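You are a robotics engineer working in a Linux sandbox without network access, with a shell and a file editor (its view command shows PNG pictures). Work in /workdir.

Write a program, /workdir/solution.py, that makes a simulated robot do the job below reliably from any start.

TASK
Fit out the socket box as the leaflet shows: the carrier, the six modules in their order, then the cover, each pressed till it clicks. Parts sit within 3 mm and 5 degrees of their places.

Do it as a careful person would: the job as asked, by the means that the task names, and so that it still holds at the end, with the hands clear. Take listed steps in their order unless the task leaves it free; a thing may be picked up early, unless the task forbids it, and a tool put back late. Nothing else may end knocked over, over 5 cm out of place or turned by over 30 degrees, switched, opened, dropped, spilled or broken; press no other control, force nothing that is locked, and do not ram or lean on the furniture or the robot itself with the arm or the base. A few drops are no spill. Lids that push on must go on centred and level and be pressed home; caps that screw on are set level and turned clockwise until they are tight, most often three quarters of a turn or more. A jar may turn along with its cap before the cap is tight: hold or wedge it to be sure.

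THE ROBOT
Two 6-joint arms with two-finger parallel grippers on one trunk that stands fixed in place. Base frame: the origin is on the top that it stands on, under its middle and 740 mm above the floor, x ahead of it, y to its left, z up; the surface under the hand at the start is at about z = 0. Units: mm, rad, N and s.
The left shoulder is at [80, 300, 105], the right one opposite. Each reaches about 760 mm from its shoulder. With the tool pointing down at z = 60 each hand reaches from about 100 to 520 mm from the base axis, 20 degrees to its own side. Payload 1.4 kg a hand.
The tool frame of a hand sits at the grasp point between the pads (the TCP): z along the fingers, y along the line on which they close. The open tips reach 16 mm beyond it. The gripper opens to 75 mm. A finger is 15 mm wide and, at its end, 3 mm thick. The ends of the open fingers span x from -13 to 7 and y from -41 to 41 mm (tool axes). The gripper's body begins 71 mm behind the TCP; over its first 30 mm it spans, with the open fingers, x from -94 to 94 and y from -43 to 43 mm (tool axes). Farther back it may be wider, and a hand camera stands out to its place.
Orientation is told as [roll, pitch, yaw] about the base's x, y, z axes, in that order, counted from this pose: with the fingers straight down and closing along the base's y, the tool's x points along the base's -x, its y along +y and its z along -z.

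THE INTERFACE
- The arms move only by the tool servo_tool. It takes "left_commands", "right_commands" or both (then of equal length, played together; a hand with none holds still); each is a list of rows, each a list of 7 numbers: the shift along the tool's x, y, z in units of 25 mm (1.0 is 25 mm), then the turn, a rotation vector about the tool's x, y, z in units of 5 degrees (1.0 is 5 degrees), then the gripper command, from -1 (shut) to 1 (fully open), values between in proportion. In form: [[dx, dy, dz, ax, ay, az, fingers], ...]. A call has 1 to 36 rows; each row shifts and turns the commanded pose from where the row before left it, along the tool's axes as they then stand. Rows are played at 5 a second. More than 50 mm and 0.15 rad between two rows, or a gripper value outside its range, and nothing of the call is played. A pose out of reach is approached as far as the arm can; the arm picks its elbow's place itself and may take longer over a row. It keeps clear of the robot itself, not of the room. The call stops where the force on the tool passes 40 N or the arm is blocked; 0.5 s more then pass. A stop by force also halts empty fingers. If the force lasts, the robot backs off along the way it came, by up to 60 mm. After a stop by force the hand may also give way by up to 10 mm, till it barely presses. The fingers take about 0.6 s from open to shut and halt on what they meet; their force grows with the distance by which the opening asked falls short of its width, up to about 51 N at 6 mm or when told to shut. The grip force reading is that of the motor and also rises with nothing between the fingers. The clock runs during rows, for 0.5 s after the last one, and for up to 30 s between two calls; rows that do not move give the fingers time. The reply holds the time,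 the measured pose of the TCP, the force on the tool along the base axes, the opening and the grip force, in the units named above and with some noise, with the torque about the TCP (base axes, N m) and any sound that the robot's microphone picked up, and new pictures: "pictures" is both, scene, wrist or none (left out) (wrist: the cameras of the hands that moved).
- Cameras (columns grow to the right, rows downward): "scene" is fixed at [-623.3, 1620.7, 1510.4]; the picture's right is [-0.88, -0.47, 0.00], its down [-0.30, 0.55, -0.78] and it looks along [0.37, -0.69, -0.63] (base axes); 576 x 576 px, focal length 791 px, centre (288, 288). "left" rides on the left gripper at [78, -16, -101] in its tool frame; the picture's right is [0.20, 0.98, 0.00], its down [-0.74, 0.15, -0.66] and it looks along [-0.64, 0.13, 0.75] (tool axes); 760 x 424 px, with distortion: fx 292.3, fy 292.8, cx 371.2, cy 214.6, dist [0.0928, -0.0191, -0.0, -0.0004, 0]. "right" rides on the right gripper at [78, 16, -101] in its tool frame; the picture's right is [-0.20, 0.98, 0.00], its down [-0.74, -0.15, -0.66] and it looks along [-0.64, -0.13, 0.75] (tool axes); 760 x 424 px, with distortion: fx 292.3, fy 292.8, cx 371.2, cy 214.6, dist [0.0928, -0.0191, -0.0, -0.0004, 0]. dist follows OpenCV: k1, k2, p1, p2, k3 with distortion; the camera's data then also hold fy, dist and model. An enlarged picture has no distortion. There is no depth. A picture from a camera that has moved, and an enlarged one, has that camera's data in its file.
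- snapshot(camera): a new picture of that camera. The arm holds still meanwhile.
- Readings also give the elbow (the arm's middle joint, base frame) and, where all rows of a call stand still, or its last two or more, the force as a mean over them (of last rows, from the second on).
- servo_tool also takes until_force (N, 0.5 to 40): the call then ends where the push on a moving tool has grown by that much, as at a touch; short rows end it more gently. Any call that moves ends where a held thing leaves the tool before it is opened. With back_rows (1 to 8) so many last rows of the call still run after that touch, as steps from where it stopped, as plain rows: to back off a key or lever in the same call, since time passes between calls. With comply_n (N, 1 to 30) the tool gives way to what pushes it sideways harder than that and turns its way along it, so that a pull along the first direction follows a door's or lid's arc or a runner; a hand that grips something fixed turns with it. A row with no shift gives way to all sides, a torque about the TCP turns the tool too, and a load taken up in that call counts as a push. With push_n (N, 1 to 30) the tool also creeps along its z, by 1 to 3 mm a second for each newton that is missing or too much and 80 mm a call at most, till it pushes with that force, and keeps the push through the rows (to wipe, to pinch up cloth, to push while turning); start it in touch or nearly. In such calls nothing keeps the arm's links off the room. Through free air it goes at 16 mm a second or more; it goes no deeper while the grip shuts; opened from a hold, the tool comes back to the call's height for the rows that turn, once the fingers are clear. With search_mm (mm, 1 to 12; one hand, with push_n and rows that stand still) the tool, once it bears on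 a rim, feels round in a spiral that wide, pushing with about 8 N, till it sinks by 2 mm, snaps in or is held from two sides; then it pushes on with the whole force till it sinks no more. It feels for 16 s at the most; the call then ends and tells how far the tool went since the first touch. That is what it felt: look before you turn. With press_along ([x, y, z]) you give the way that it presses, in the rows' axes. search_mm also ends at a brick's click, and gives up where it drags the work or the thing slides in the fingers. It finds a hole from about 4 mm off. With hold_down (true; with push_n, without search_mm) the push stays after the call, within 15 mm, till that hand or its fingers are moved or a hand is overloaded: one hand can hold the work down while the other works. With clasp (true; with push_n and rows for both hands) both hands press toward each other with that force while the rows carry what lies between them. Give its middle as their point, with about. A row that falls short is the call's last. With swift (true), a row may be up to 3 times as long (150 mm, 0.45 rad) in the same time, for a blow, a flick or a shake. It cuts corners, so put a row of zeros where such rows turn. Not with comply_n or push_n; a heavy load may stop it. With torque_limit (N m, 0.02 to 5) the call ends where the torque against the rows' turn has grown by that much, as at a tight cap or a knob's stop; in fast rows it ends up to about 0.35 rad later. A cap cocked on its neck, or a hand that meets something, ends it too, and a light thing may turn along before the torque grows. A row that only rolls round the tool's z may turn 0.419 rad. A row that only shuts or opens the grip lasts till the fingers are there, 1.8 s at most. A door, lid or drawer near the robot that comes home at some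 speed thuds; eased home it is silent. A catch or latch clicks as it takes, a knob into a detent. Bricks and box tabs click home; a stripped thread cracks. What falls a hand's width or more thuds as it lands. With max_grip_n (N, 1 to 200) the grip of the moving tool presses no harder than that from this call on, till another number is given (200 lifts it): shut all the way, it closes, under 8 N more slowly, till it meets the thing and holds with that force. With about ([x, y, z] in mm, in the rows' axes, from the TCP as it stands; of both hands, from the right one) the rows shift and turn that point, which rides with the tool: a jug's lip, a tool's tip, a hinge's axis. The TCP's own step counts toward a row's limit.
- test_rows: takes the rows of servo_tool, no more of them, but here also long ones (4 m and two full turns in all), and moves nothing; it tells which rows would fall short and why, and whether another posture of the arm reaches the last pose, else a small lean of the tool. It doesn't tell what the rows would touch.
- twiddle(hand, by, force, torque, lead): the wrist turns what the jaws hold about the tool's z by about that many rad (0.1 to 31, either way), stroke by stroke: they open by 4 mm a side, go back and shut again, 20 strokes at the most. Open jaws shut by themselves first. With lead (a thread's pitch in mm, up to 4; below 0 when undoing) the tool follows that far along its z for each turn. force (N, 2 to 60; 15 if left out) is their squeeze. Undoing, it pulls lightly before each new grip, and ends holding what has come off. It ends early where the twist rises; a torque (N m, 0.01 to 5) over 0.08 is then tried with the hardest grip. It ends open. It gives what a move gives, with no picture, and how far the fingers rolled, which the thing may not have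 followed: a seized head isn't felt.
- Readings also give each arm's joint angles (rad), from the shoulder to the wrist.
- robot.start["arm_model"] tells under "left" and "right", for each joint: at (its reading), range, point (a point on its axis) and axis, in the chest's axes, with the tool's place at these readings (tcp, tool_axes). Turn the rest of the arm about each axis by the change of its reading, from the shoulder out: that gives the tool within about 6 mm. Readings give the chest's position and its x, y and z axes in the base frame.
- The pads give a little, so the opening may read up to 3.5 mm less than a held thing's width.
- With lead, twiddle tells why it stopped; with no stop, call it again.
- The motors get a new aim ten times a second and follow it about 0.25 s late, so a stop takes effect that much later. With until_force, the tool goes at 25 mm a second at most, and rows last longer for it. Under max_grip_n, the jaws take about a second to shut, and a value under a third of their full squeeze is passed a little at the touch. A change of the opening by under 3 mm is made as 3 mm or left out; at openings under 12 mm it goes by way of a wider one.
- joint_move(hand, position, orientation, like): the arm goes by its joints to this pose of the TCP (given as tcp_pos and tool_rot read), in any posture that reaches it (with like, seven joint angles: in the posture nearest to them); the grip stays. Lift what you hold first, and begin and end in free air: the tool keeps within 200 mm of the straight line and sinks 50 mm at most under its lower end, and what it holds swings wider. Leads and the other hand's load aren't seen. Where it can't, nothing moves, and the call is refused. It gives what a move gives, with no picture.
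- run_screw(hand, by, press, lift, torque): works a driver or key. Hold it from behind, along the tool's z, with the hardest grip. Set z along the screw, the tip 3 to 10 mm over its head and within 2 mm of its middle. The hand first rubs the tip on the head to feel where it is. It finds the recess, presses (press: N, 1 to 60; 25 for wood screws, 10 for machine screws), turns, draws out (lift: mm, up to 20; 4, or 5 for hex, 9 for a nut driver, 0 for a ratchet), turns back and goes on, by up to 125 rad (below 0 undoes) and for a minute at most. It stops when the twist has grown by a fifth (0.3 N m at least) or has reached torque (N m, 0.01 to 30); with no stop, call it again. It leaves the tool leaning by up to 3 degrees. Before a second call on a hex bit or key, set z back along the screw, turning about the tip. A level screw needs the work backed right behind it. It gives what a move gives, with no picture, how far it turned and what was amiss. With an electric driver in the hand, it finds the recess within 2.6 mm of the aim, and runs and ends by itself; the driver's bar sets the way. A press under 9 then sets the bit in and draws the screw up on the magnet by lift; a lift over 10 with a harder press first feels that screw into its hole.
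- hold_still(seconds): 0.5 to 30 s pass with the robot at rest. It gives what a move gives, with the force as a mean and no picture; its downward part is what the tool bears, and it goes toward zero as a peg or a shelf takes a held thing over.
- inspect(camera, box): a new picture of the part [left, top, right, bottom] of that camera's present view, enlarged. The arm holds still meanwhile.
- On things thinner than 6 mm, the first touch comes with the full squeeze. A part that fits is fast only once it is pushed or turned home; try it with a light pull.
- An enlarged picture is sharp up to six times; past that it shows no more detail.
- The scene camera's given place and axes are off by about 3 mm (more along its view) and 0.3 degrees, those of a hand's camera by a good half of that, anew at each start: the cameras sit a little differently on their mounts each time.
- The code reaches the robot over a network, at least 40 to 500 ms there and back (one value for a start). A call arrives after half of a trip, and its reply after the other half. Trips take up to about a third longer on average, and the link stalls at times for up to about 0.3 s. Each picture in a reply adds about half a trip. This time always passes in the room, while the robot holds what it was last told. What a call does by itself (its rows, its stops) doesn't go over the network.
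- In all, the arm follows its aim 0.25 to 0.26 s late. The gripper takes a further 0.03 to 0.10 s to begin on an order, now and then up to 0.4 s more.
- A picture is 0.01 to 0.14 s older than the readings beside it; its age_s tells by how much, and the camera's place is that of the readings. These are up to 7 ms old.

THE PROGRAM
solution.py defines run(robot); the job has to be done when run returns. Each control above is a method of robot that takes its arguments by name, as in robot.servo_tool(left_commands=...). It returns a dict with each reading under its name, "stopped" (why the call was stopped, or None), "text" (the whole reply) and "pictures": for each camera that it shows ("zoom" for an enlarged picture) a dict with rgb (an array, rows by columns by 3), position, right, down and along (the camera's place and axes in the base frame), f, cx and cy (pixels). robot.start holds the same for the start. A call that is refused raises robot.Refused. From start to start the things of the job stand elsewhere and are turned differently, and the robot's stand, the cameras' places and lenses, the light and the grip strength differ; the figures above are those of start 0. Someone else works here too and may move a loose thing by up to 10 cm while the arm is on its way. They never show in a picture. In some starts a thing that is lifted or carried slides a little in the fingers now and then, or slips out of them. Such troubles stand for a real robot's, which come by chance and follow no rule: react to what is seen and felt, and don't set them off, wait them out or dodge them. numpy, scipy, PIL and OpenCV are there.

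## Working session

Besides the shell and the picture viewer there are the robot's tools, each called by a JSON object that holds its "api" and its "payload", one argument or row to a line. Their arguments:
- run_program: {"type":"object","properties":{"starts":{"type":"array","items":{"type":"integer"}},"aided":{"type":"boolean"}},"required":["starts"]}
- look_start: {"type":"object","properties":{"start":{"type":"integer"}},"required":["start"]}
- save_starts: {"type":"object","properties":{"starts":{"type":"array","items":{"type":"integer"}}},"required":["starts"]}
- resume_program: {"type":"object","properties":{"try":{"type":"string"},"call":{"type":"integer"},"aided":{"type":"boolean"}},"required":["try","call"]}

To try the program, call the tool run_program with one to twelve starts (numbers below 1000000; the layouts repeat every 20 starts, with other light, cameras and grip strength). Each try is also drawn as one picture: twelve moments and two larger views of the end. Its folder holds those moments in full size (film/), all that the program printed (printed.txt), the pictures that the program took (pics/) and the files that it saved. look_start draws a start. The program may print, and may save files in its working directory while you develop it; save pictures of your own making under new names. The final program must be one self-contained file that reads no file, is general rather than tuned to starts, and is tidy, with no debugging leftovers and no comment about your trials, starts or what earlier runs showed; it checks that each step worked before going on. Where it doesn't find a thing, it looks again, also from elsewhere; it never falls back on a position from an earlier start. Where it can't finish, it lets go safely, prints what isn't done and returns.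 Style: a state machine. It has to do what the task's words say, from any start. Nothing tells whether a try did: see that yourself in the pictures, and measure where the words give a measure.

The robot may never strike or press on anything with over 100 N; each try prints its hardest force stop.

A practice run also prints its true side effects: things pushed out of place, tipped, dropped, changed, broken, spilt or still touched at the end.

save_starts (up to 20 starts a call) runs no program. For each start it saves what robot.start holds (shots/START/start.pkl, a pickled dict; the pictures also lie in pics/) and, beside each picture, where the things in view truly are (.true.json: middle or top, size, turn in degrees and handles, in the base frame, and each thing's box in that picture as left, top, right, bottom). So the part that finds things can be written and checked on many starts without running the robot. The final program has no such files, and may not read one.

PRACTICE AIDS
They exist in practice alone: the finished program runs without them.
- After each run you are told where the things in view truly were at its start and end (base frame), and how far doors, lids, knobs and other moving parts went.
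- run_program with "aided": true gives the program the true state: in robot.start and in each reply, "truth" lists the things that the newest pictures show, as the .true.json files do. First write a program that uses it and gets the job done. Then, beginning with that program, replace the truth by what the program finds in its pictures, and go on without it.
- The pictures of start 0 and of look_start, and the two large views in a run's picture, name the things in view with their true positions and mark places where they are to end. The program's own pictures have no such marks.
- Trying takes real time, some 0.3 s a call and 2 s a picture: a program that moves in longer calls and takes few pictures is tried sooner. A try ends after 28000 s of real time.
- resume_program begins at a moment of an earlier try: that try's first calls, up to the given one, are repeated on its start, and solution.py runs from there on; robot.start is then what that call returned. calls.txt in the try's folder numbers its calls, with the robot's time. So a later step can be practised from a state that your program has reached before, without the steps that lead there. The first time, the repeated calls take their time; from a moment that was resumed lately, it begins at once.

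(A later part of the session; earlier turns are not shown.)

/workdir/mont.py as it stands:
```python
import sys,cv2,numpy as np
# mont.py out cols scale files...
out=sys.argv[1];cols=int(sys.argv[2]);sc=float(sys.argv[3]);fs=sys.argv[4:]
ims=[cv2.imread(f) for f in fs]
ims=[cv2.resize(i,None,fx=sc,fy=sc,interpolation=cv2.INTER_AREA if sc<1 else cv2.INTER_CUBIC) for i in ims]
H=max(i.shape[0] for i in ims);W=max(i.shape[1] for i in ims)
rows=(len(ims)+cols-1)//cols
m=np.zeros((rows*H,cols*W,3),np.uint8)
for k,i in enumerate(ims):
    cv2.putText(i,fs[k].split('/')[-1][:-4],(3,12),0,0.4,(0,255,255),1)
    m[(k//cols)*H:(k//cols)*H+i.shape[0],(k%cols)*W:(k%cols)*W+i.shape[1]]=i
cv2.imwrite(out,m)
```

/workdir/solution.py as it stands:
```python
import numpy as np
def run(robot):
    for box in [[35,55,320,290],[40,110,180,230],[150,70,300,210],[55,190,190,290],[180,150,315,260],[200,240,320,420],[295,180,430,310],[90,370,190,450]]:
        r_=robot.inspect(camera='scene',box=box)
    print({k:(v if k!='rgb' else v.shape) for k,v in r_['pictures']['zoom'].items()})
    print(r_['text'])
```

View /tmp/a.png

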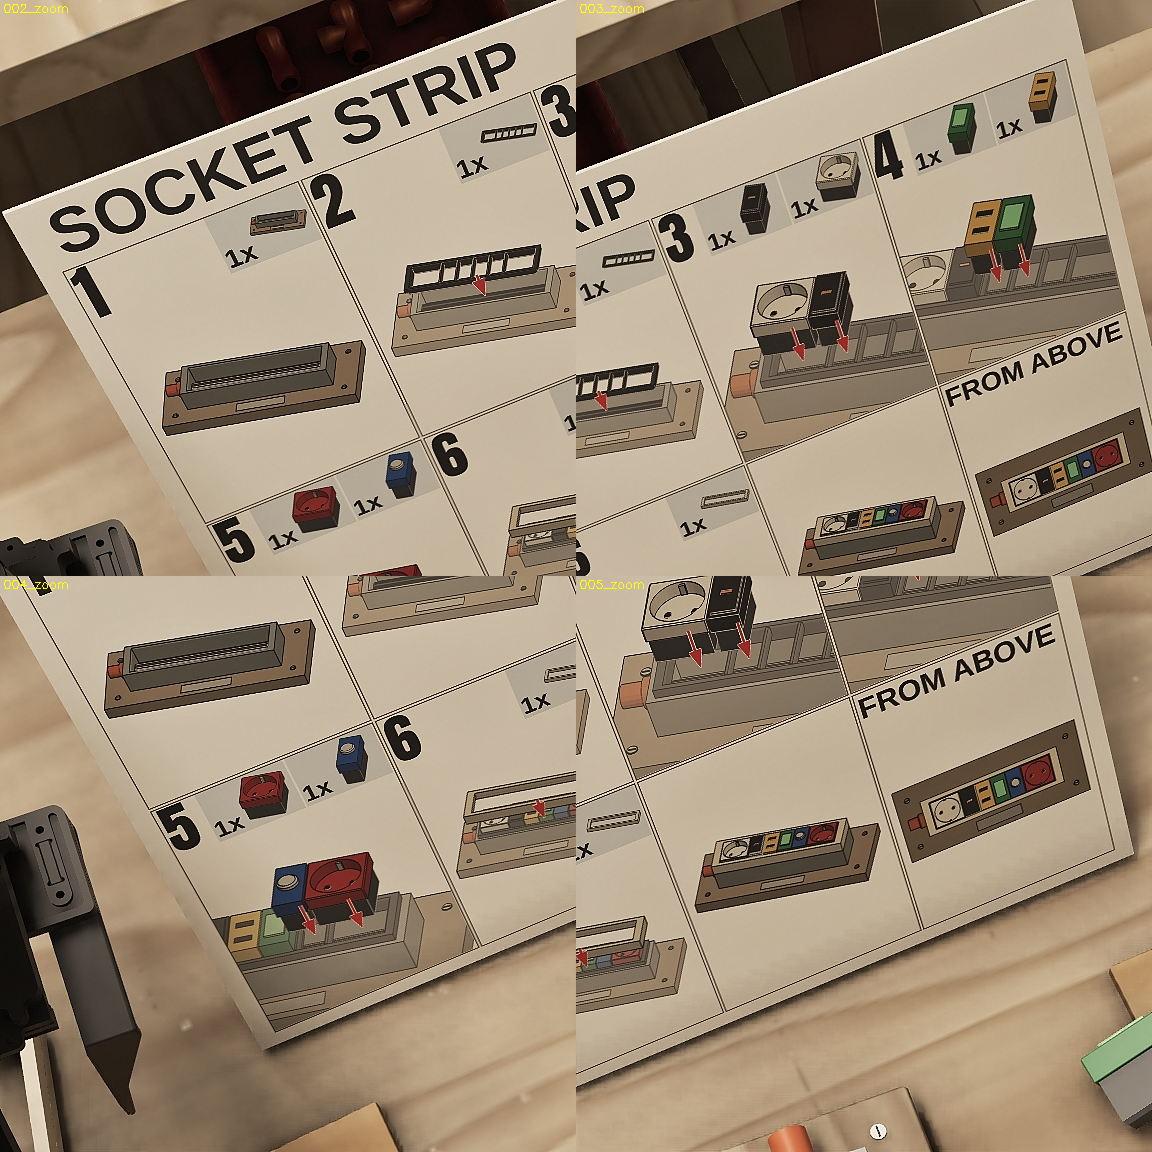

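View /tmp/b.png

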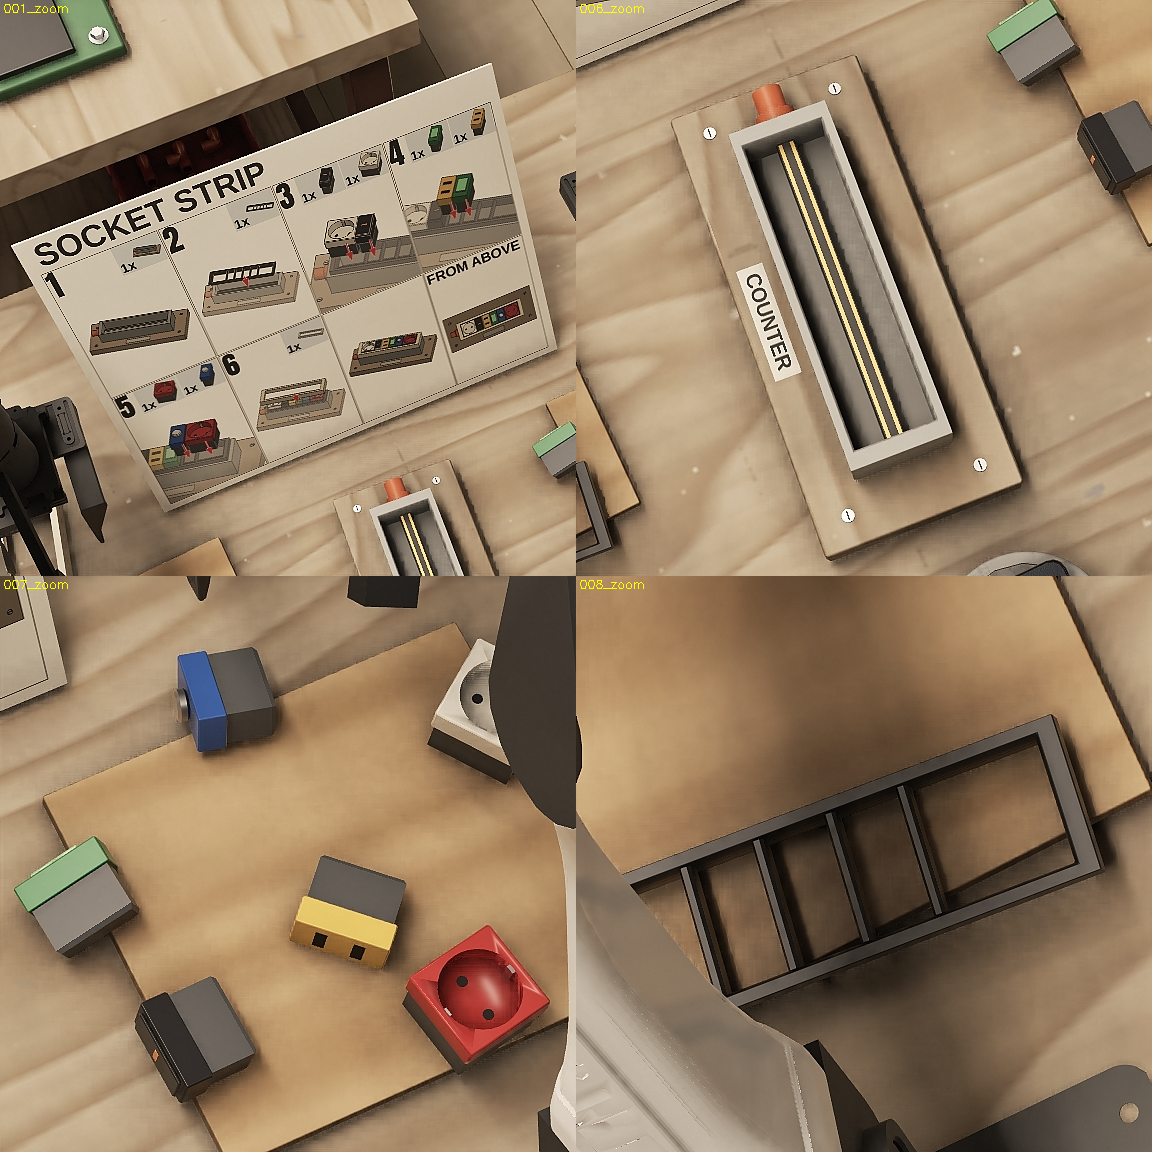

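```bash
cd /workdir; mkdir -p dev; cat > dev/kin.py <<'E'
import numpy as np, cv2
from scipy.spatial.transform import Rotation as Rot
DOWN=np.diag([-1.,1,-1])
def rv(v): return cv2.Rodrigues(np.asarray(v,float))[0]
def logr(R): return Rot.from_matrix(R).as_rotvec()
def pose(R=np.eye(3),p=(0,0,0)):
    T=np.eye(4);T[:3,:3]=R;T[:3,3]=p;return T
def inv(T):
    return pose(T[:3,:3].T,-T[:3,:3].T@T[:3,3])
def rpy2R(r): return Rot.from_euler('xyz',r).as_matrix()@DOWN
def R2rpy(R): return Rot.from_matrix(R@DOWN).as_euler('xyz')
J=[0,1,3,4,5,6]
class Kin:
    def __init__(s,start,side):
        m=start['arm_model'][side]
        c=np.array(start['chest position'])
        s.at=np.array(m['at'])[J];s.rng=np.array(m['range'])[J]
        s.pt=np.array(m['point'])[J]+c;s.ax=np.array(m['axis'])[J]
        s.ax/=np.linalg.norm(s.ax,axis=1)[:,None]
        A=np.array(m['tool_axes']).T
        u,_,vt=np.linalg.svd(A)
        s.T0=pose(u@vt,np.array(m['tcp'])+c)
    def fk(s,q,full=False):
        T=np.eye(4);P=[];A=[]
        for i in range(6):
            P.append(T[:3,:3]@s.pt[i]+T[:3,3]);A.append(T[:3,:3]@s.ax[i])
            R=rv(s.ax[i]*(q[i]-s.at[i]))
            T=T@pose(R,s.pt[i]-R@s.pt[i])
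        T=T@s.T0
        if full: return T,np.array(P),np.array(A)
        return T
    def ik(s,G,q,m=0.03,it=40):
        q=np.array(q,float)
        for k in range(it):
            T,P,A=s.fk(q,True)
            e=np.r_[G[:3,3]-T[:3,3],200*logr(G[:3,:3]@T[:3,:3].T)]
            if np.linalg.norm(e)<0.05:break
            Jm=np.vstack([np.cross(A,T[:3,3]-P).T,200*A.T])
            d=np.linalg.solve(Jm.T@Jm+25*np.eye(6),Jm.T@e)
            d*=min(1,0.5/np.abs(d).max())
            q=np.clip(q+d,s.rng[:,0]+m,s.rng[:,1]-m)
        return q,np.linalg.norm(e)
E
cat > /tmp/t.py <<'E'
import sys;sys.path.insert(0,'/workdir/dev')
from kin import *
import pickle
np.set_printoptions(precision=3,suppress=True,linewidth=150)
d=pickle.load(open('/workdir/shots/7/start.pkl','rb'))
for side in['left','right']:
    k=Kin(d,side)
    print(k.T0, '\n',rpy2R(d[side+'_tool_rot']))
    T,P,A=k.fk([0,0,np.pi/2,0,np.pi/2,0],True);print(T,P,A,sep='\n')
d=pickle.load(open('/workdir/shots/0/start.pkl','rb'))
k=Kin(d,'right')
for r in [100,150,200,250,300,350,400,450,500]:
    ok=[z for z in range(0,400,10) if k.ik(pose(DOWN,[60+r,-300,z]),k.at)[1]<1]
    print(r,ok[:1],ok[-1:])
E
python3 /tmp/t.py
```

```text
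[[ -1.     -0.003  -0.005 397.1  ]
 [ -0.003   1.     -0.009 294.8  ]
 [  0.005  -0.009  -1.    117.4  ]
 [  0.      0.      0.      1.   ]] 
 [[-1.    -0.004 -0.005]
 [-0.004  1.    -0.009]
 [ 0.005 -0.009 -1.   ]]
[[ -0.     -0.      1.    565.233]
 [  0.      1.      0.    300.101]
 [ -1.      0.     -0.    385.084]
 [  0.      0.      0.      1.   ]]
[[ 59.9   300.1    64.1  ]
 [ 79.901 300.088 105.   ]
 [ 79.908 300.116 369.037]
 [324.894 300.088 429.055]
 [398.895 300.161 468.531]
 [434.198 300.129 429.011]]
[[ 0.  0. -1.]
 [-0.  1.  0.]
 [-0.  1. -0.]
 [-0.  1. -0.]
 [ 0. -0.  1.]
 [-1. -0.  0.]]
[[  -1.       0.009   -0.016  158.3  ]
 [   0.009    1.       0.006 -538.3  ]
 [   0.016    0.005   -1.     124.9  ]
 [   0.       0.       0.       1.   ]] 
 [[-1.     0.008 -0.016]
 [ 0.008  1.     0.005]
 [ 0.016  0.005 -1.   ]]
[[   0.      -0.       1.     565.158]
 [  -0.       1.       0.    -299.888]
 [  -1.      -0.       0.     385.07 ]
 [   0.       0.       0.       1.   ]]
[[  59.9   -299.9     64.1  ]
 [  79.914 -299.852  105.   ]
 [  79.859 -299.85   369.049]
 [ 324.838 -299.883  429.088]
 [ 398.833 -299.849  468.634]
 [ 434.148 -299.847  429.126]]
[[ 0.  0.  1.]
 [-0.  1.  0.]
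 [-0.  1.  0.]
 [-0.  1.  0.]
 [ 0.  0. -1.]
 [ 1.  0.  0.]]
100 [0] [140]
150 [0] [160]
200 [0] [170]
250 [0] [170]
300 [0] [160]
350 [0] [140]
400 [0] [100]
450 [0] [40]
500 [] []
```

```bash
cd /workdir; cat > dev/e1.py <<'E'
import pickle
np.set_printoptions(precision=3,suppress=True,linewidth=150)
def show(r,tag):
    print(tag,'t',r['time'],'L',r['left_tcp_pos'],r['left_tool_rot'],r['left_wrist_force'],'R',r['right_tcp_pos'],r['right_tool_rot'],r['right_wrist_force'],r['stopped'])
def run(robot):
    show(robot.start,'start')
    Z=[0,0,0,0,0,0,1]
    for i in range(3):
        r=robot.servo_tool(left_commands=[Z],right_commands=[Z]);show(r,'zero')
    print(r['text']);print(r.keys())
    for rep in range(2):
      for d in [[2,0,0],[-2,0,0],[0,1,0],[0,-1,0],[0,0,1],[0,0,-1]]:
        row=list(np.array(d)/2)+[0,0,0,1]
        r=robot.servo_tool(left_commands=[row]*2,right_commands=[row]*2);show(r,str(d))
    for i in range(8):
        row=[0.04,0,0,0,0,0,1]
        r=robot.servo_tool(left_commands=[row],right_commands=[row]);show(r,'1mm x')
    for i in range(8):
        row=[-0.04,0,0,0,0,0,1]
        r=robot.servo_tool(left_commands=[row],right_commands=[row]);show(r,'-1mm x')
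    for i in range(8):
        row=[0,0,0.08,0,0,0,1]
        r=robot.servo_tool(left_commands=[row],right_commands=[row]);show(r,'2mm z')
    for i in range(8):
        row=[0,0,-0.08,0,0,0,1]
        r=robot.servo_tool(left_commands=[row],right_commands=[row]);show(r,'-2mm z')
    r=robot.joint_move(hand='left',position=[300,250,150],orientation=[0,0,-1.57]);show(r,'jm');print(r['text'])
    r=robot.joint_move(hand='right',position=[300,-150,150],orientation=[0,0,0]);show(r,'jm')
    r=robot.servo_tool(left_commands=[Z],right_commands=[Z],pictures='both');show(r,'zero')
    r=robot.joint_move(hand='left',position=[300,130,200],orientation=[-0.9,0,-0.0]);show(r,'jm')
    r=robot.servo_tool(left_commands=[Z],right_commands=[Z],pictures='both');show(r,'zero')
    r=robot.inspect(camera='scene',box=[30,170,200,340])
    print(robot.test_rows(left_commands=[[0,0,-10,0,0,0,1]]))
E
cat > build.sh <<'E'
#!/bin/bash
# build.sh file... -> solution.py
cd /workdir/dev; cat "$@" > ../solution.py
E
chmod +x build.sh; ./build.sh kin.py e1.py
```

```text
(no output)
```

{"api": "run_program", "payload": {
  "starts": [15],
  "aided": true
}}

```text
start 15: the program ran to its end; ended at 51 s after 54 calls; force stops 0; side effects: none; picture: runs/005_start15/film.png
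truly, at the start (base frame, mm): socket box middle [227.0, 11.0, 29.0], turned 176.0 degrees; carrier frame middle [183.0, 283.0, 16.0], turned 86.0 degrees; white power socket middle [318.0, -376.0, 28.0], turned 34.0 degrees; black rocker module middle [238.0, -180.0, 20.0], turned -89.0 degrees; yellow charger module middle [263.0, -272.0, 20.0], turned -45.0 degrees; green pilot light middle [322.0, -163.0, 18.0], turned 103.0 degrees; blue dimmer module middle [384.0, -268.0, 18.0], turned -14.0 degrees; red power socket middle [197.0, -298.0, 28.0], turned -171.0 degrees; cover frame middle [389.0, 345.0, 18.0], turned 171.0 degrees; socket cover board middle [273.0, 293.0, 5.0], turned -88.0 degrees; socket module board middle [278.0, -280.0, 5.0], turned -91.0 degrees; socket strip leaflet middle [527.0, -1.0, 133.0], turned -91.0 degrees
truly, at the end (base frame, mm): socket box middle [227.0, 11.0, 29.0], turned 176.0 degrees; carrier frame middle [183.0, 283.0, 16.0], turned 86.0 degrees; white power socket middle [318.0, -376.0, 28.0], turned 34.0 degrees; black rocker module middle [238.0, -180.0, 20.0], turned -89.0 degrees; yellow charger module middle [263.0, -272.0, 20.0], turned -45.0 degrees; green pilot light middle [322.0, -163.0, 18.0], turned 103.0 degrees; blue dimmer module middle [384.0, -268.0, 18.0], turned -14.0 degrees; red power socket middle [197.0, -298.0, 28.0], turned -171.0 degrees; cover frame middle [389.0, 345.0, 18.0], turned 171.0 degrees; socket module board middle [278.0, -280.0, 5.0], turned -91.0 degrees; socket cover board middle [273.0, 293.0, 5.0], turned -88.0 degrees; socket strip leaflet middle [527.0, -1.0, 133.0], turned -91.0 degrees
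 -1.555] [3.8, -0.9, 1.7] R [302.2, -147.8, 149.2] [0.005, 0.003, 0.01] [4.1, 1.7, 2.4] None
jm t 49.0 L [298.2, 138.9, 194.2] [-0.827, -0.09, -0.063] [0.5, -0.3, 2.2] R [302.1, -147.9, 149.1] [0.005, 0.003, 0.01] [4.1, 1.4, 2.0] None
zero t 49.9 L [298.0, 130.6, 203.6] [-0.888, -0.026, -0.01] [1.0, -1.0, 2.8] R [302.0, -147.9, 149.1] [0.005, 0.003, 0.01] [4.5, 2.0, 2.0] None
{'stopped': None, 'text': 'left hand would fall short: row 1 (row 1: joint 4 at its end (1 is at the shoulder); short by 193.0 mm and 0.0 rad; no clear posture reaches the last pose from here)', 'left hand would fall short': 'row 1 (row 1: joint 4 at its end (1 is at the shoulder); short by 193.0 mm and 0.0 rad; no clear posture reaches the last pose from here)', 'truth': [{'name': 'socket box', 'centre': [227.0, 11.0, 29.0], 'size': [280.0, 120.0, 58.0], 'yaw': 176.0, 'tilt': 0, 'foot_top_z': [0.0, 58.0]}, {'name': 'carrier frame', 'centre': [183.0, 283.0, 16.0], 'size': [197.0, 52.0, 14.0], 'yaw': 86.0, 'tilt': 0, 'foot_top_z': [9.0, 23.0]}, {'name': 'white power socket', 'centre': [318.0, -376.0, 28.0], 'size': [45.0, 45.0, 38.0], 'yaw': 34.0, 'tilt': 0, 'foot_top_z': [9.0, 47.0]}, {'name': 'black rocker module', 'centre': [238.0, -180.0, 20.0], 'size': [22.0, 45.0, 40.0], 'yaw': -89.0, 'tilt': 85, 'foot_top_z': [7.0, 33.0]}, {'name': 'yellow charger module', 'centre': [263.0, -272.0, 20.0], 'size': [22.0, 45.0, 38.0], 'yaw': -45.0, 'tilt': 85, 'foot_top_z': [7.0, 33.0]}, {'name': 'green pilot light', 'centre': [322.0, -163.0, 18.0], 'size': [22.0, 45.0, 40.0], 'yaw': 103.0, 'tilt': 87, 'foot_top_z': [-1.0, 37.0]}, {'name': 'blue dimmer module', 'centre': [384.0, -268.0, 18.0], 'size': [22.0, 45.0, 44.0], 'yaw': -14.0, 'tilt': 90, 'foot_top_z': [0.0, 37.0]}, {'name': 'red power socket', 'centre':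 [197.0, -298.0, 28.0], 'size': [45.0, 45.0, 38.0], 'yaw': -171.0, 'tilt': 0, 'foot_top_z': [9.0, 47.0]}, {'name': 'cover frame', 'centre': [389.0, 345.0, 18.0], 'size': [210.0, 60.0, 19.0], 'yaw': 171.0, 'tilt': 4, 'foot_top_z': [0.0, 36.0]}, {'name': 'socket module board', 'centre': [278.0, -280.0, 5.0], 'size': [220.0, 200.0, 9.0], 'yaw': -91.0, 'tilt': 0, 'foot_top_z': [0.0, 9.0]}, {'name': 'socket cover board', 'centre': [273.0, 293.0, 5.0], 'size': [250.0, 220.0, 9.0], 'yaw': -88.0, 'tilt': 0, 'foot_top_z': [0.0, 9.0]}, {'name': 'socket strip leaflet', 'centre': [527.0, -1.0, 133.0], 'size': [420.0, 193.0, 265.0], 'yaw': -91.0, 'tilt': 0, 'foot_top_z': [0.0, 265.0]}], 'pictures': {}}
```

```bash
cd /workdir; cut -c1-190 runs/005_start15/printed.txt | head -110; ls runs/005_start15/pics
```

```text
start t 0.0 L [397.4, 293.9, 117.1] [-0.012, 0.005, 0.002] [-0.2, -0.4, -1.1] R [398.1, -294.7, 124.7] [0.009, 0.013, -0.007] [1.3, 0.5, 0.5] None
zero t 0.8 L [397.4, 293.5, 117.1] [-0.012, 0.005, 0.0] [0.6, 0.1, -0.1] R [398.1, -294.4, 124.7] [0.01, 0.013, -0.007] [0.2, -0.5, -0.3] None
zero t 1.7 L [397.4, 293.5, 117.1] [-0.012, 0.005, 0.0] [-0.7, -0.6, 0.1] R [398.1, -294.4, 124.7] [0.01, 0.013, -0.007] [-0.9, 0.2, 0.6] None
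zero t 2.6 L [397.4, 293.5, 117.1] [-0.012, 0.005, 0.0] [0.3, 0.2, 0.3] R [398.1, -294.4, 124.7] [0.01, 0.013, -0.007] [0.9, 0.3, 0.1] None
time: 2.6
left_tcp_pos: [397.4, 293.5, 117.1]
left_tool_rot: [-0.012, 0.005, 0.0]
left_wrist_force: [0.3, 0.2, 0.3]
left_mean force: [-0.38, 0.23, 0.05]
left_wrist_torque: [0.01, -0.01, 0.02]
left_gripper_width: 75.1
left_grasp_force: 0.1
left_joint angles: [0.012, 0.433, 0.0, 1.328, 1.386, 1.559, 0.012]
left_elbow: [190.9, 298.0, 344.9]
right_tcp_pos: [398.1, -294.4, 124.7]
right_tool_rot: [0.01, 0.013, -0.007]
right_wrist_force: [0.9, 0.3, 0.1]
right_mean force: [-0.18, -0.24, -0.39]
right_wrist_torque: [0.0, 0.02, 0.01]
right_gripper_width: 75.1
right_grasp_force: 0.1
right_joint angles: [0.009, 0.443, 0.0, 1.285, 1.424, 1.56, 0.016]
right_elbow: [193.1, -299.0, 343.0]
left joints allow a turn about the tool's z of: [2.094, -2.094]
right joints allow a turn about the tool's z of: [2.094, -2.094]
chest position: [0.1, 0.0, 105.0]
chest axes: [[1.0, 0.0, 0.0], [0.0, 1.0, 0.0], [0.0, 0.0, 1.0]]
dict_keys(['stopped', 'text', 'time', 'left_tcp_pos', 'left_tool_rot', 'left_wrist_force', 'left_mean force', 'left_wrist_torque', 'left_gripper_width', 'left_grasp_force', 'left_joint angle
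[2, 0, 0] t 3.7 L [345.7, 294.0, 116.3] [-0.012, 0.028, 0.0] [3.3, 0.9, 2.1] R [348.3, -293.5, 125.3] [0.009, 0.033, -0.004] [3.9, -0.3, 3.4] None
[-2, 0, 0] t 4.8 L [396.2, 292.4, 116.5] [-0.012, -0.018, -0.002] [-5.5, 0.9, -2.7] R [399.0, -293.5, 124.5] [0.01, -0.011, -0.005] [-4.7, -0.1, -3.2] None
[0, 1, 0] t 5.8 L [393.6, 313.7, 117.6] [-0.01, -0.004, 0.014] [-7.6, -1.1, -3.8] R [396.1, -272.1, 125.5] [0.011, 0.005, 0.007] [-8.0, -1.2, -3.3] None
[0, -1, 0] t 6.9 L [395.5, 296.0, 117.9] [-0.013, -0.005, -0.009] [-7.5, 0.7, -2.8] R [397.2, -293.6, 125.8] [0.01, 0.005, -0.023] [-5.1, -0.1, -2.4] None
[0, 0, 1] t 8.0 L [396.5, 295.5, 101.5] [-0.012, -0.004, -0.002] [0.2, 1.0, 2.4] R [396.0, -294.2, 105.7] [0.009, 0.014, -0.014] [2.2, 1.1, 1.8] None
[0, 0, -1] t 9.1 L [399.7, 295.6, 117.2] [-0.012, -0.017, -0.002] [-7.2, 0.0, -2.7] R [397.6, -294.2, 119.6] [0.01, 0.004, -0.016] [-5.2, 1.2, -1.9] None
[2, 0, 0] t 10.2 L [348.1, 296.4, 116.6] [-0.012, 0.028, -0.002] [3.4, 0.5, 2.9] R [347.2, -294.4, 125.8] [0.009, 0.031, -0.014] [4.2, 1.5, 2.3] None
[-2, 0, 0] t 11.3 L [399.0, 296.1, 114.8] [-0.012, -0.017, 0.0] [-6.0, 0.8, -2.9] R [399.8, -294.3, 122.7] [0.01, -0.009, -0.016] [-4.9, 0.3, -3.6] None
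[0, 1, 0] t 12.4 L [396.1, 316.9, 117.2] [-0.01, -0.004, 0.012] [-7.7, -1.0, -2.9] R [396.7, -272.7, 125.6] [0.01, 0.004, 0.007] [-7.3, 0.2, -2.7] None
[0, -1, 0] t 13.4 L [396.0, 298.2, 117.4] [-0.012, -0.003, -0.009] [-6.6, 0.2, -3.1] R [397.6, -291.7, 125.8] [0.01, 0.002, -0.021] [-5.6, 0.0, -2.4] None
[0, 0, 1] t 14.5 L [396.4, 296.8, 100.8] [-0.012, -0.003, 0.0] [-0.1, 0.8, 1.7] R [396.0, -292.5, 105.2] [0.009, 0.014, -0.014] [2.9, 1.5, 2.2] None
[0, 0, -1] t 15.6 L [399.4, 296.1, 116.9] [-0.012, -0.016, 0.0] [-5.6, 1.3, -2.1] R [399.9, -292.4, 123.6] [0.01, -0.007, -0.013] [-5.1, 0.3, -2.2] None
1mm x t 16.5 L [396.0, 295.9, 117.5] [-0.012, -0.001, 0.0] [-7.7, 0.7, -4.4] R [396.4, -292.7, 124.3] [0.011, 0.007, -0.012] [-4.0, 1.3, -1.8] None
1mm x t 17.4 L [396.2, 296.0, 117.5] [-0.012, -0.003, 0.0] [-2.3, 1.2, -1.2] R [396.7, -292.7, 124.3] [0.011, 0.007, -0.012] [-0.8, 0.3, 0.5] None
1mm x t 18.3 L [396.2, 296.0, 117.6] [-0.012, -0.001, 0.0] [-1.7, 0.4, -1.1] R [396.7, -292.7, 124.4] [0.011, 0.005, -0.013] [0.6, 0.1, 0.4] None
1mm x t 19.1 L [396.2, 295.9, 117.7] [-0.012, -0.003, 0.0] [1.0, 0.7, 0.4] R [396.6, -292.7, 124.4] [0.011, 0.005, -0.013] [1.3, 1.0, 1.9] None
1mm x t 20.0 L [396.4, 295.9, 117.7] [-0.012, -0.003, 0.0] [3.0, 1.1, 1.9] R [395.6, -292.8, 123.3] [0.009, 0.012, -0.012] [5.5, 1.3, 2.0] None
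1mm x t 20.9 L [396.0, 295.9, 117.4] [-0.012, -0.001, 0.0] [5.0, -0.1, 3.3] R [394.7, -292.9, 122.8] [0.009, 0.014, -0.012] [5.5, -0.7, 2.7] None
1mm x t 21.8 L [393.9, 296.0, 115.9] [-0.012, 0.006, 0.0] [5.9, 1.2, 2.3] R [393.6, -292.7, 121.8] [0.009, 0.019, -0.012] [6.1, 0.5, 2.5] None
1mm x t 22.7 L [393.1, 295.8, 115.3] [-0.012, 0.009, 0.0] [6.4, 0.8, 3.4] R [392.9, -292.7, 121.2] [0.009, 0.023, -0.012] [6.5, 0.8, 2.7] None
-1mm x t 23.6 L [392.7, 296.0, 114.6] [-0.012, 0.012, 0.0] [4.7, 0.0, 1.9] R [392.9, -292.8, 121.2] [0.009, 0.023, -0.012] [7.5, 0.9, 2.7] None
-1mm x t 24.4 L [392.5, 295.9, 114.6] [-0.012, 0.012, 0.0] [2.4, 0.6, 0.8] R [392.8, -292.8, 121.1] [0.009, 0.023, -0.012] [4.4, 1.1, 0.9] None
-1mm x t 25.3 L [392.6, 295.8, 114.5] [-0.012, 0.012, 0.0] [0.7, -0.4, 0.2] R [392.8, -292.9, 121.1] [0.009, 0.023, -0.012] [4.1, 1.0, 0.7] None
-1mm x t 26.2 L [392.6, 295.7, 114.5] [-0.012, 0.012, 0.0] [-1.0, 0.2, -0.9] R [392.7, -292.8, 121.1] [0.009, 0.023, -0.012] [1.0, 0.6, 0.1] None
-1mm x t 27.1 L [392.5, 295.7, 114.5] [-0.012, 0.012, 0.0] [-2.1, 0.8, -1.4] R [392.7, -292.9, 121.1] [0.009, 0.025, -0.012] [-0.6, 0.7, -1.3] None
-1mm x t 28.0 L [392.4, 295.7, 114.6] [-0.012, 0.014, 0.0] [-5.0, 0.3, -3.1] R [392.6, -293.0, 121.1] [0.009, 0.025, -0.012] [-2.2, 0.2, -1.9] None
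-1mm x t 28.9 L [393.2, 295.5, 115.5] [-0.012, 0.01, 0.0] [-6.0, 0.2, -3.0] R [392.6, -293.1, 121.1] [0.009, 0.025, -0.012] [-5.0, -0.4, -3.4] None
-1mm x t 29.8 L [394.4, 295.6, 116.3] [-0.012, 0.005, 0.0] [-7.2, 0.1, -3.9] R [394.4, -293.0, 122.7] [0.009, 0.016, -0.012] [-5.7, 0.5, -2.6] None
2mm z t 30.6 L [394.9, 295.4, 116.5] [-0.012, 0.002, 0.0] [-5.5, 1.2, -3.0] R [394.8, -293.0, 122.6] [0.009, 0.014, -0.012] [-4.2, 0.8, -2.1] None
2mm z t 31.6 L [395.2, 295.4, 116.4] [-0.012, 0.002, 0.0] [-4.8, 1.1, -1.3] R [395.1, -293.1, 122.5] [0.009, 0.014, -0.012] [-2.6, 0.1, -0.1] None
2mm z t 32.4 L [396.2, 295.4, 116.4] [-0.012, -0.002, -0.002] [0.4, 0.8, 1.8] R [396.0, -293.0, 122.5] [0.009, 0.009, -0.012] [0.2, -0.3, 2.1] None
2mm z t 33.3 L [397.7, 295.5, 115.6] [-0.012, -0.009, -0.001] [2.0, 0.6, 2.5] R [397.4, -293.0, 121.1] [0.01, 0.005, -0.012] [3.2, 0.4, 1.5] None
2mm z t 34.2 L [396.7, 295.0, 112.7] [-0.012, -0.003, 0.0] [2.2, 0.5, 2.4] R [397.6, -293.1, 118.9] [0.01, 0.005, -0.014] [2.3, 0.1, 2.4] None
2mm z t 35.1 L [396.9, 295.2, 110.6] [-0.012, -0.005, 0.0] [2.1, 0.9, 2.8] R [398.1, -293.1, 117.6] [0.01, 0.003, -0.014] [3.0, 0.4, 3.0] None
2mm z t 36.0 L [397.3, 295.3, 108.8] [-0.012, -0.007, 0.0] [1.6, 0.0, 2.9] R [397.4, -293.0, 114.9] [0.011, 0.005, -0.012] [2.4, 0.2, 2.3] None
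2mm z t 36.9 L [397.7, 295.0, 107.4] [-0.012, -0.007, 0.0] [1.4, 1.1, 2.0] R [398.0, -293.1, 113.2] [0.011, 0.003, -0.012] [2.5, 0.3, 3.8] None
-2mm z t 37.7 L [397.7, 294.9, 107.4] [-0.012, -0.007, 0.0] [-2.1, 0.9, -0.2] R [398.2, -292.9, 113.0] [0.011, 0.003, -0.012] [0.3, 0.2, 0.8] None
-2mm z t 38.6 L [397.4, 294.8, 107.5] [-0.012, -0.005, 0.0] [-2.2, -0.5, -1.1] R [397.9, -293.0, 113.0] [0.011, 0.005, -0.012] [-2.6, -0.2, -0.8] None
-2mm z t 39.5 L [396.8, 295.2, 107.4] [-0.012, -0.004, 0.0] [-2.8, 0.2, -1.7] R [396.7, -292.7, 113.0] [0.01, 0.009, -0.013] [-3.2, -0.4, -1.4] None
-2mm z t 40.4 L [395.2, 294.7, 108.0] [-0.012, 0.003, 0.0] [-6.2, 0.5, -3.7] R [395.5, -293.0, 114.5] [0.009, 0.016, -0.012] [-5.9, 0.0, -3.1] None
-2mm z t 41.3 L [395.2, 294.8, 109.2] [-0.012, 0.003, -0.002] [-6.9, 0.7, -3.4] R [395.8, -293.2, 117.0] [0.009, 0.012, -0.012] [-6.1, 0.9, -4.2] None
-2mm z t 42.2 L [394.6, 294.9, 109.9] [-0.012, 0.005, -0.002] [-5.3, 1.3, -3.5] R [396.2, -293.3, 118.8] [0.009, 0.011, -0.014] [-6.6, 0.3, -2.8] None
-2mm z t 43.1 L [395.5, 294.8, 114.3] [-0.012, 0.002, -0.002] [-6.0, -0.2, -3.6] R [396.9, -293.4, 122.1] [0.011, 0.007, -0.014] [-6.6, 0.5, -2.5] None
-2mm z t 43.9 L [396.4, 294.8, 117.3] [-0.012, -0.004, -0.002] [-7.4, 0.4, -3.5] R [396.2, -293.2, 123.9] [0.008, 0.01, -0.012] [-7.5, 1.1, -3.2] None
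jm t 45.2 L [299.2, 247.1, 151.5] [0.003, -0.019, -1.464] [2.3, -0.4, 1.8] R [395.8, -293.2, 124.2] [0.008, 0.012, -0.012] [-6.3, 0.4, -3.2] None
time: 45.2
left_tcp_pos: [299.2, 247.1, 151.5]
left_tool_rot: [0.003, -0.019, -1.464]
left_wrist_force: [2.3, -0.4, 1.8]
left_wrist_torque: [-0.09, -0.04, 0.01]
left_gripper_width: 75.1
left_grasp_force: 0.0
left_joint angles: [0.368, -0.044, 0.0, 1.759, 1.414, 1.555, -1.098]
left_elbow: [68.0, 297.2, 369.0]
right_tcp_pos: [395.8, -293.2, 124.2]
right_tool_rot: [0.008, 0.012, -0.012]
right_wrist_force: [-6.3, 0.4, -3.2]
right_wrist_torque: [0.02, -0.03, -0.05]
right_gripper_width: 75.1
right_grasp_force: 0.1
right_joint angles: [0.012, 0.433, 0.0, 1.3, 1.419, 1.56, 0.024]
right_elbow: [190.7, -298.1, 345.0]
chest position: [0.1, 0.0, 105.0]
chest axes: [[1.0, 0.0, 0.0], [0.0, 1.0, 0.0], [0.0, 0.0, 1.0]]
jm t 46.5 L [302.1, 248.0, 150.6] [0.002, -0.012, -1.555] [2.6, -0.4, 2.5] R [305.5, -149.3, 151.7] [0.014, -0.005, 0.054] [3.3, 2.4, 3.5] None
zero t 47.3 L [302.0, 248.0, 150.5] [0.002, -0.012, -1.555] [3.8, -0.9, 1.7] R [302.2, -147.8, 149.2] [0.005, 0.003, 0.01] [4.1, 1.7, 2.4] None
jm t 49.0 L [298.2, 138.9, 194.2] [-0.827, -0.09, -0.063] [0.5, -0.3, 2.2] R [302.1, -147.9, 149.1] [0.005, 0.003, 0.01] [4.1, 1.4, 2.0] None
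zero t 49.9 L [298.0, 130.6, 203.6] [-0.888, -0.026, -0.01] [1.0, -1.0, 2.8] R [302.0, -147.9, 149.1] [0.005, 0.003, 0.01] [4.5, 2.0, 2.0] None
{'stopped': None, 'text': 'left hand would fall short: row 1 (row 1: joint 4 at its end (1 is at the shoulder); short by 193.0 mm and 0.0 rad; no clear posture reaches the last pose from her
000_left.json
000_left.png
000_right.json
000_right.png
000_scene.json
000_scene.png
058_left.json
058_left.png
058_right.json
058_right.png
058_scene.json
058_scene.png
060_left.json
060_left.png
060_right.json
060_right.png
060_scene.json
060_scene.png
061_zoom.json
061_zoom.png
```

```bash
cd /workdir/runs/005_start15/pics; python3 /workdir/mont.py /tmp/a.png 2 1 058_left.png 058_right.png 060_left.png 060_right.png 060_scene.png 061_zoom.png
```

```text
(no output)
```

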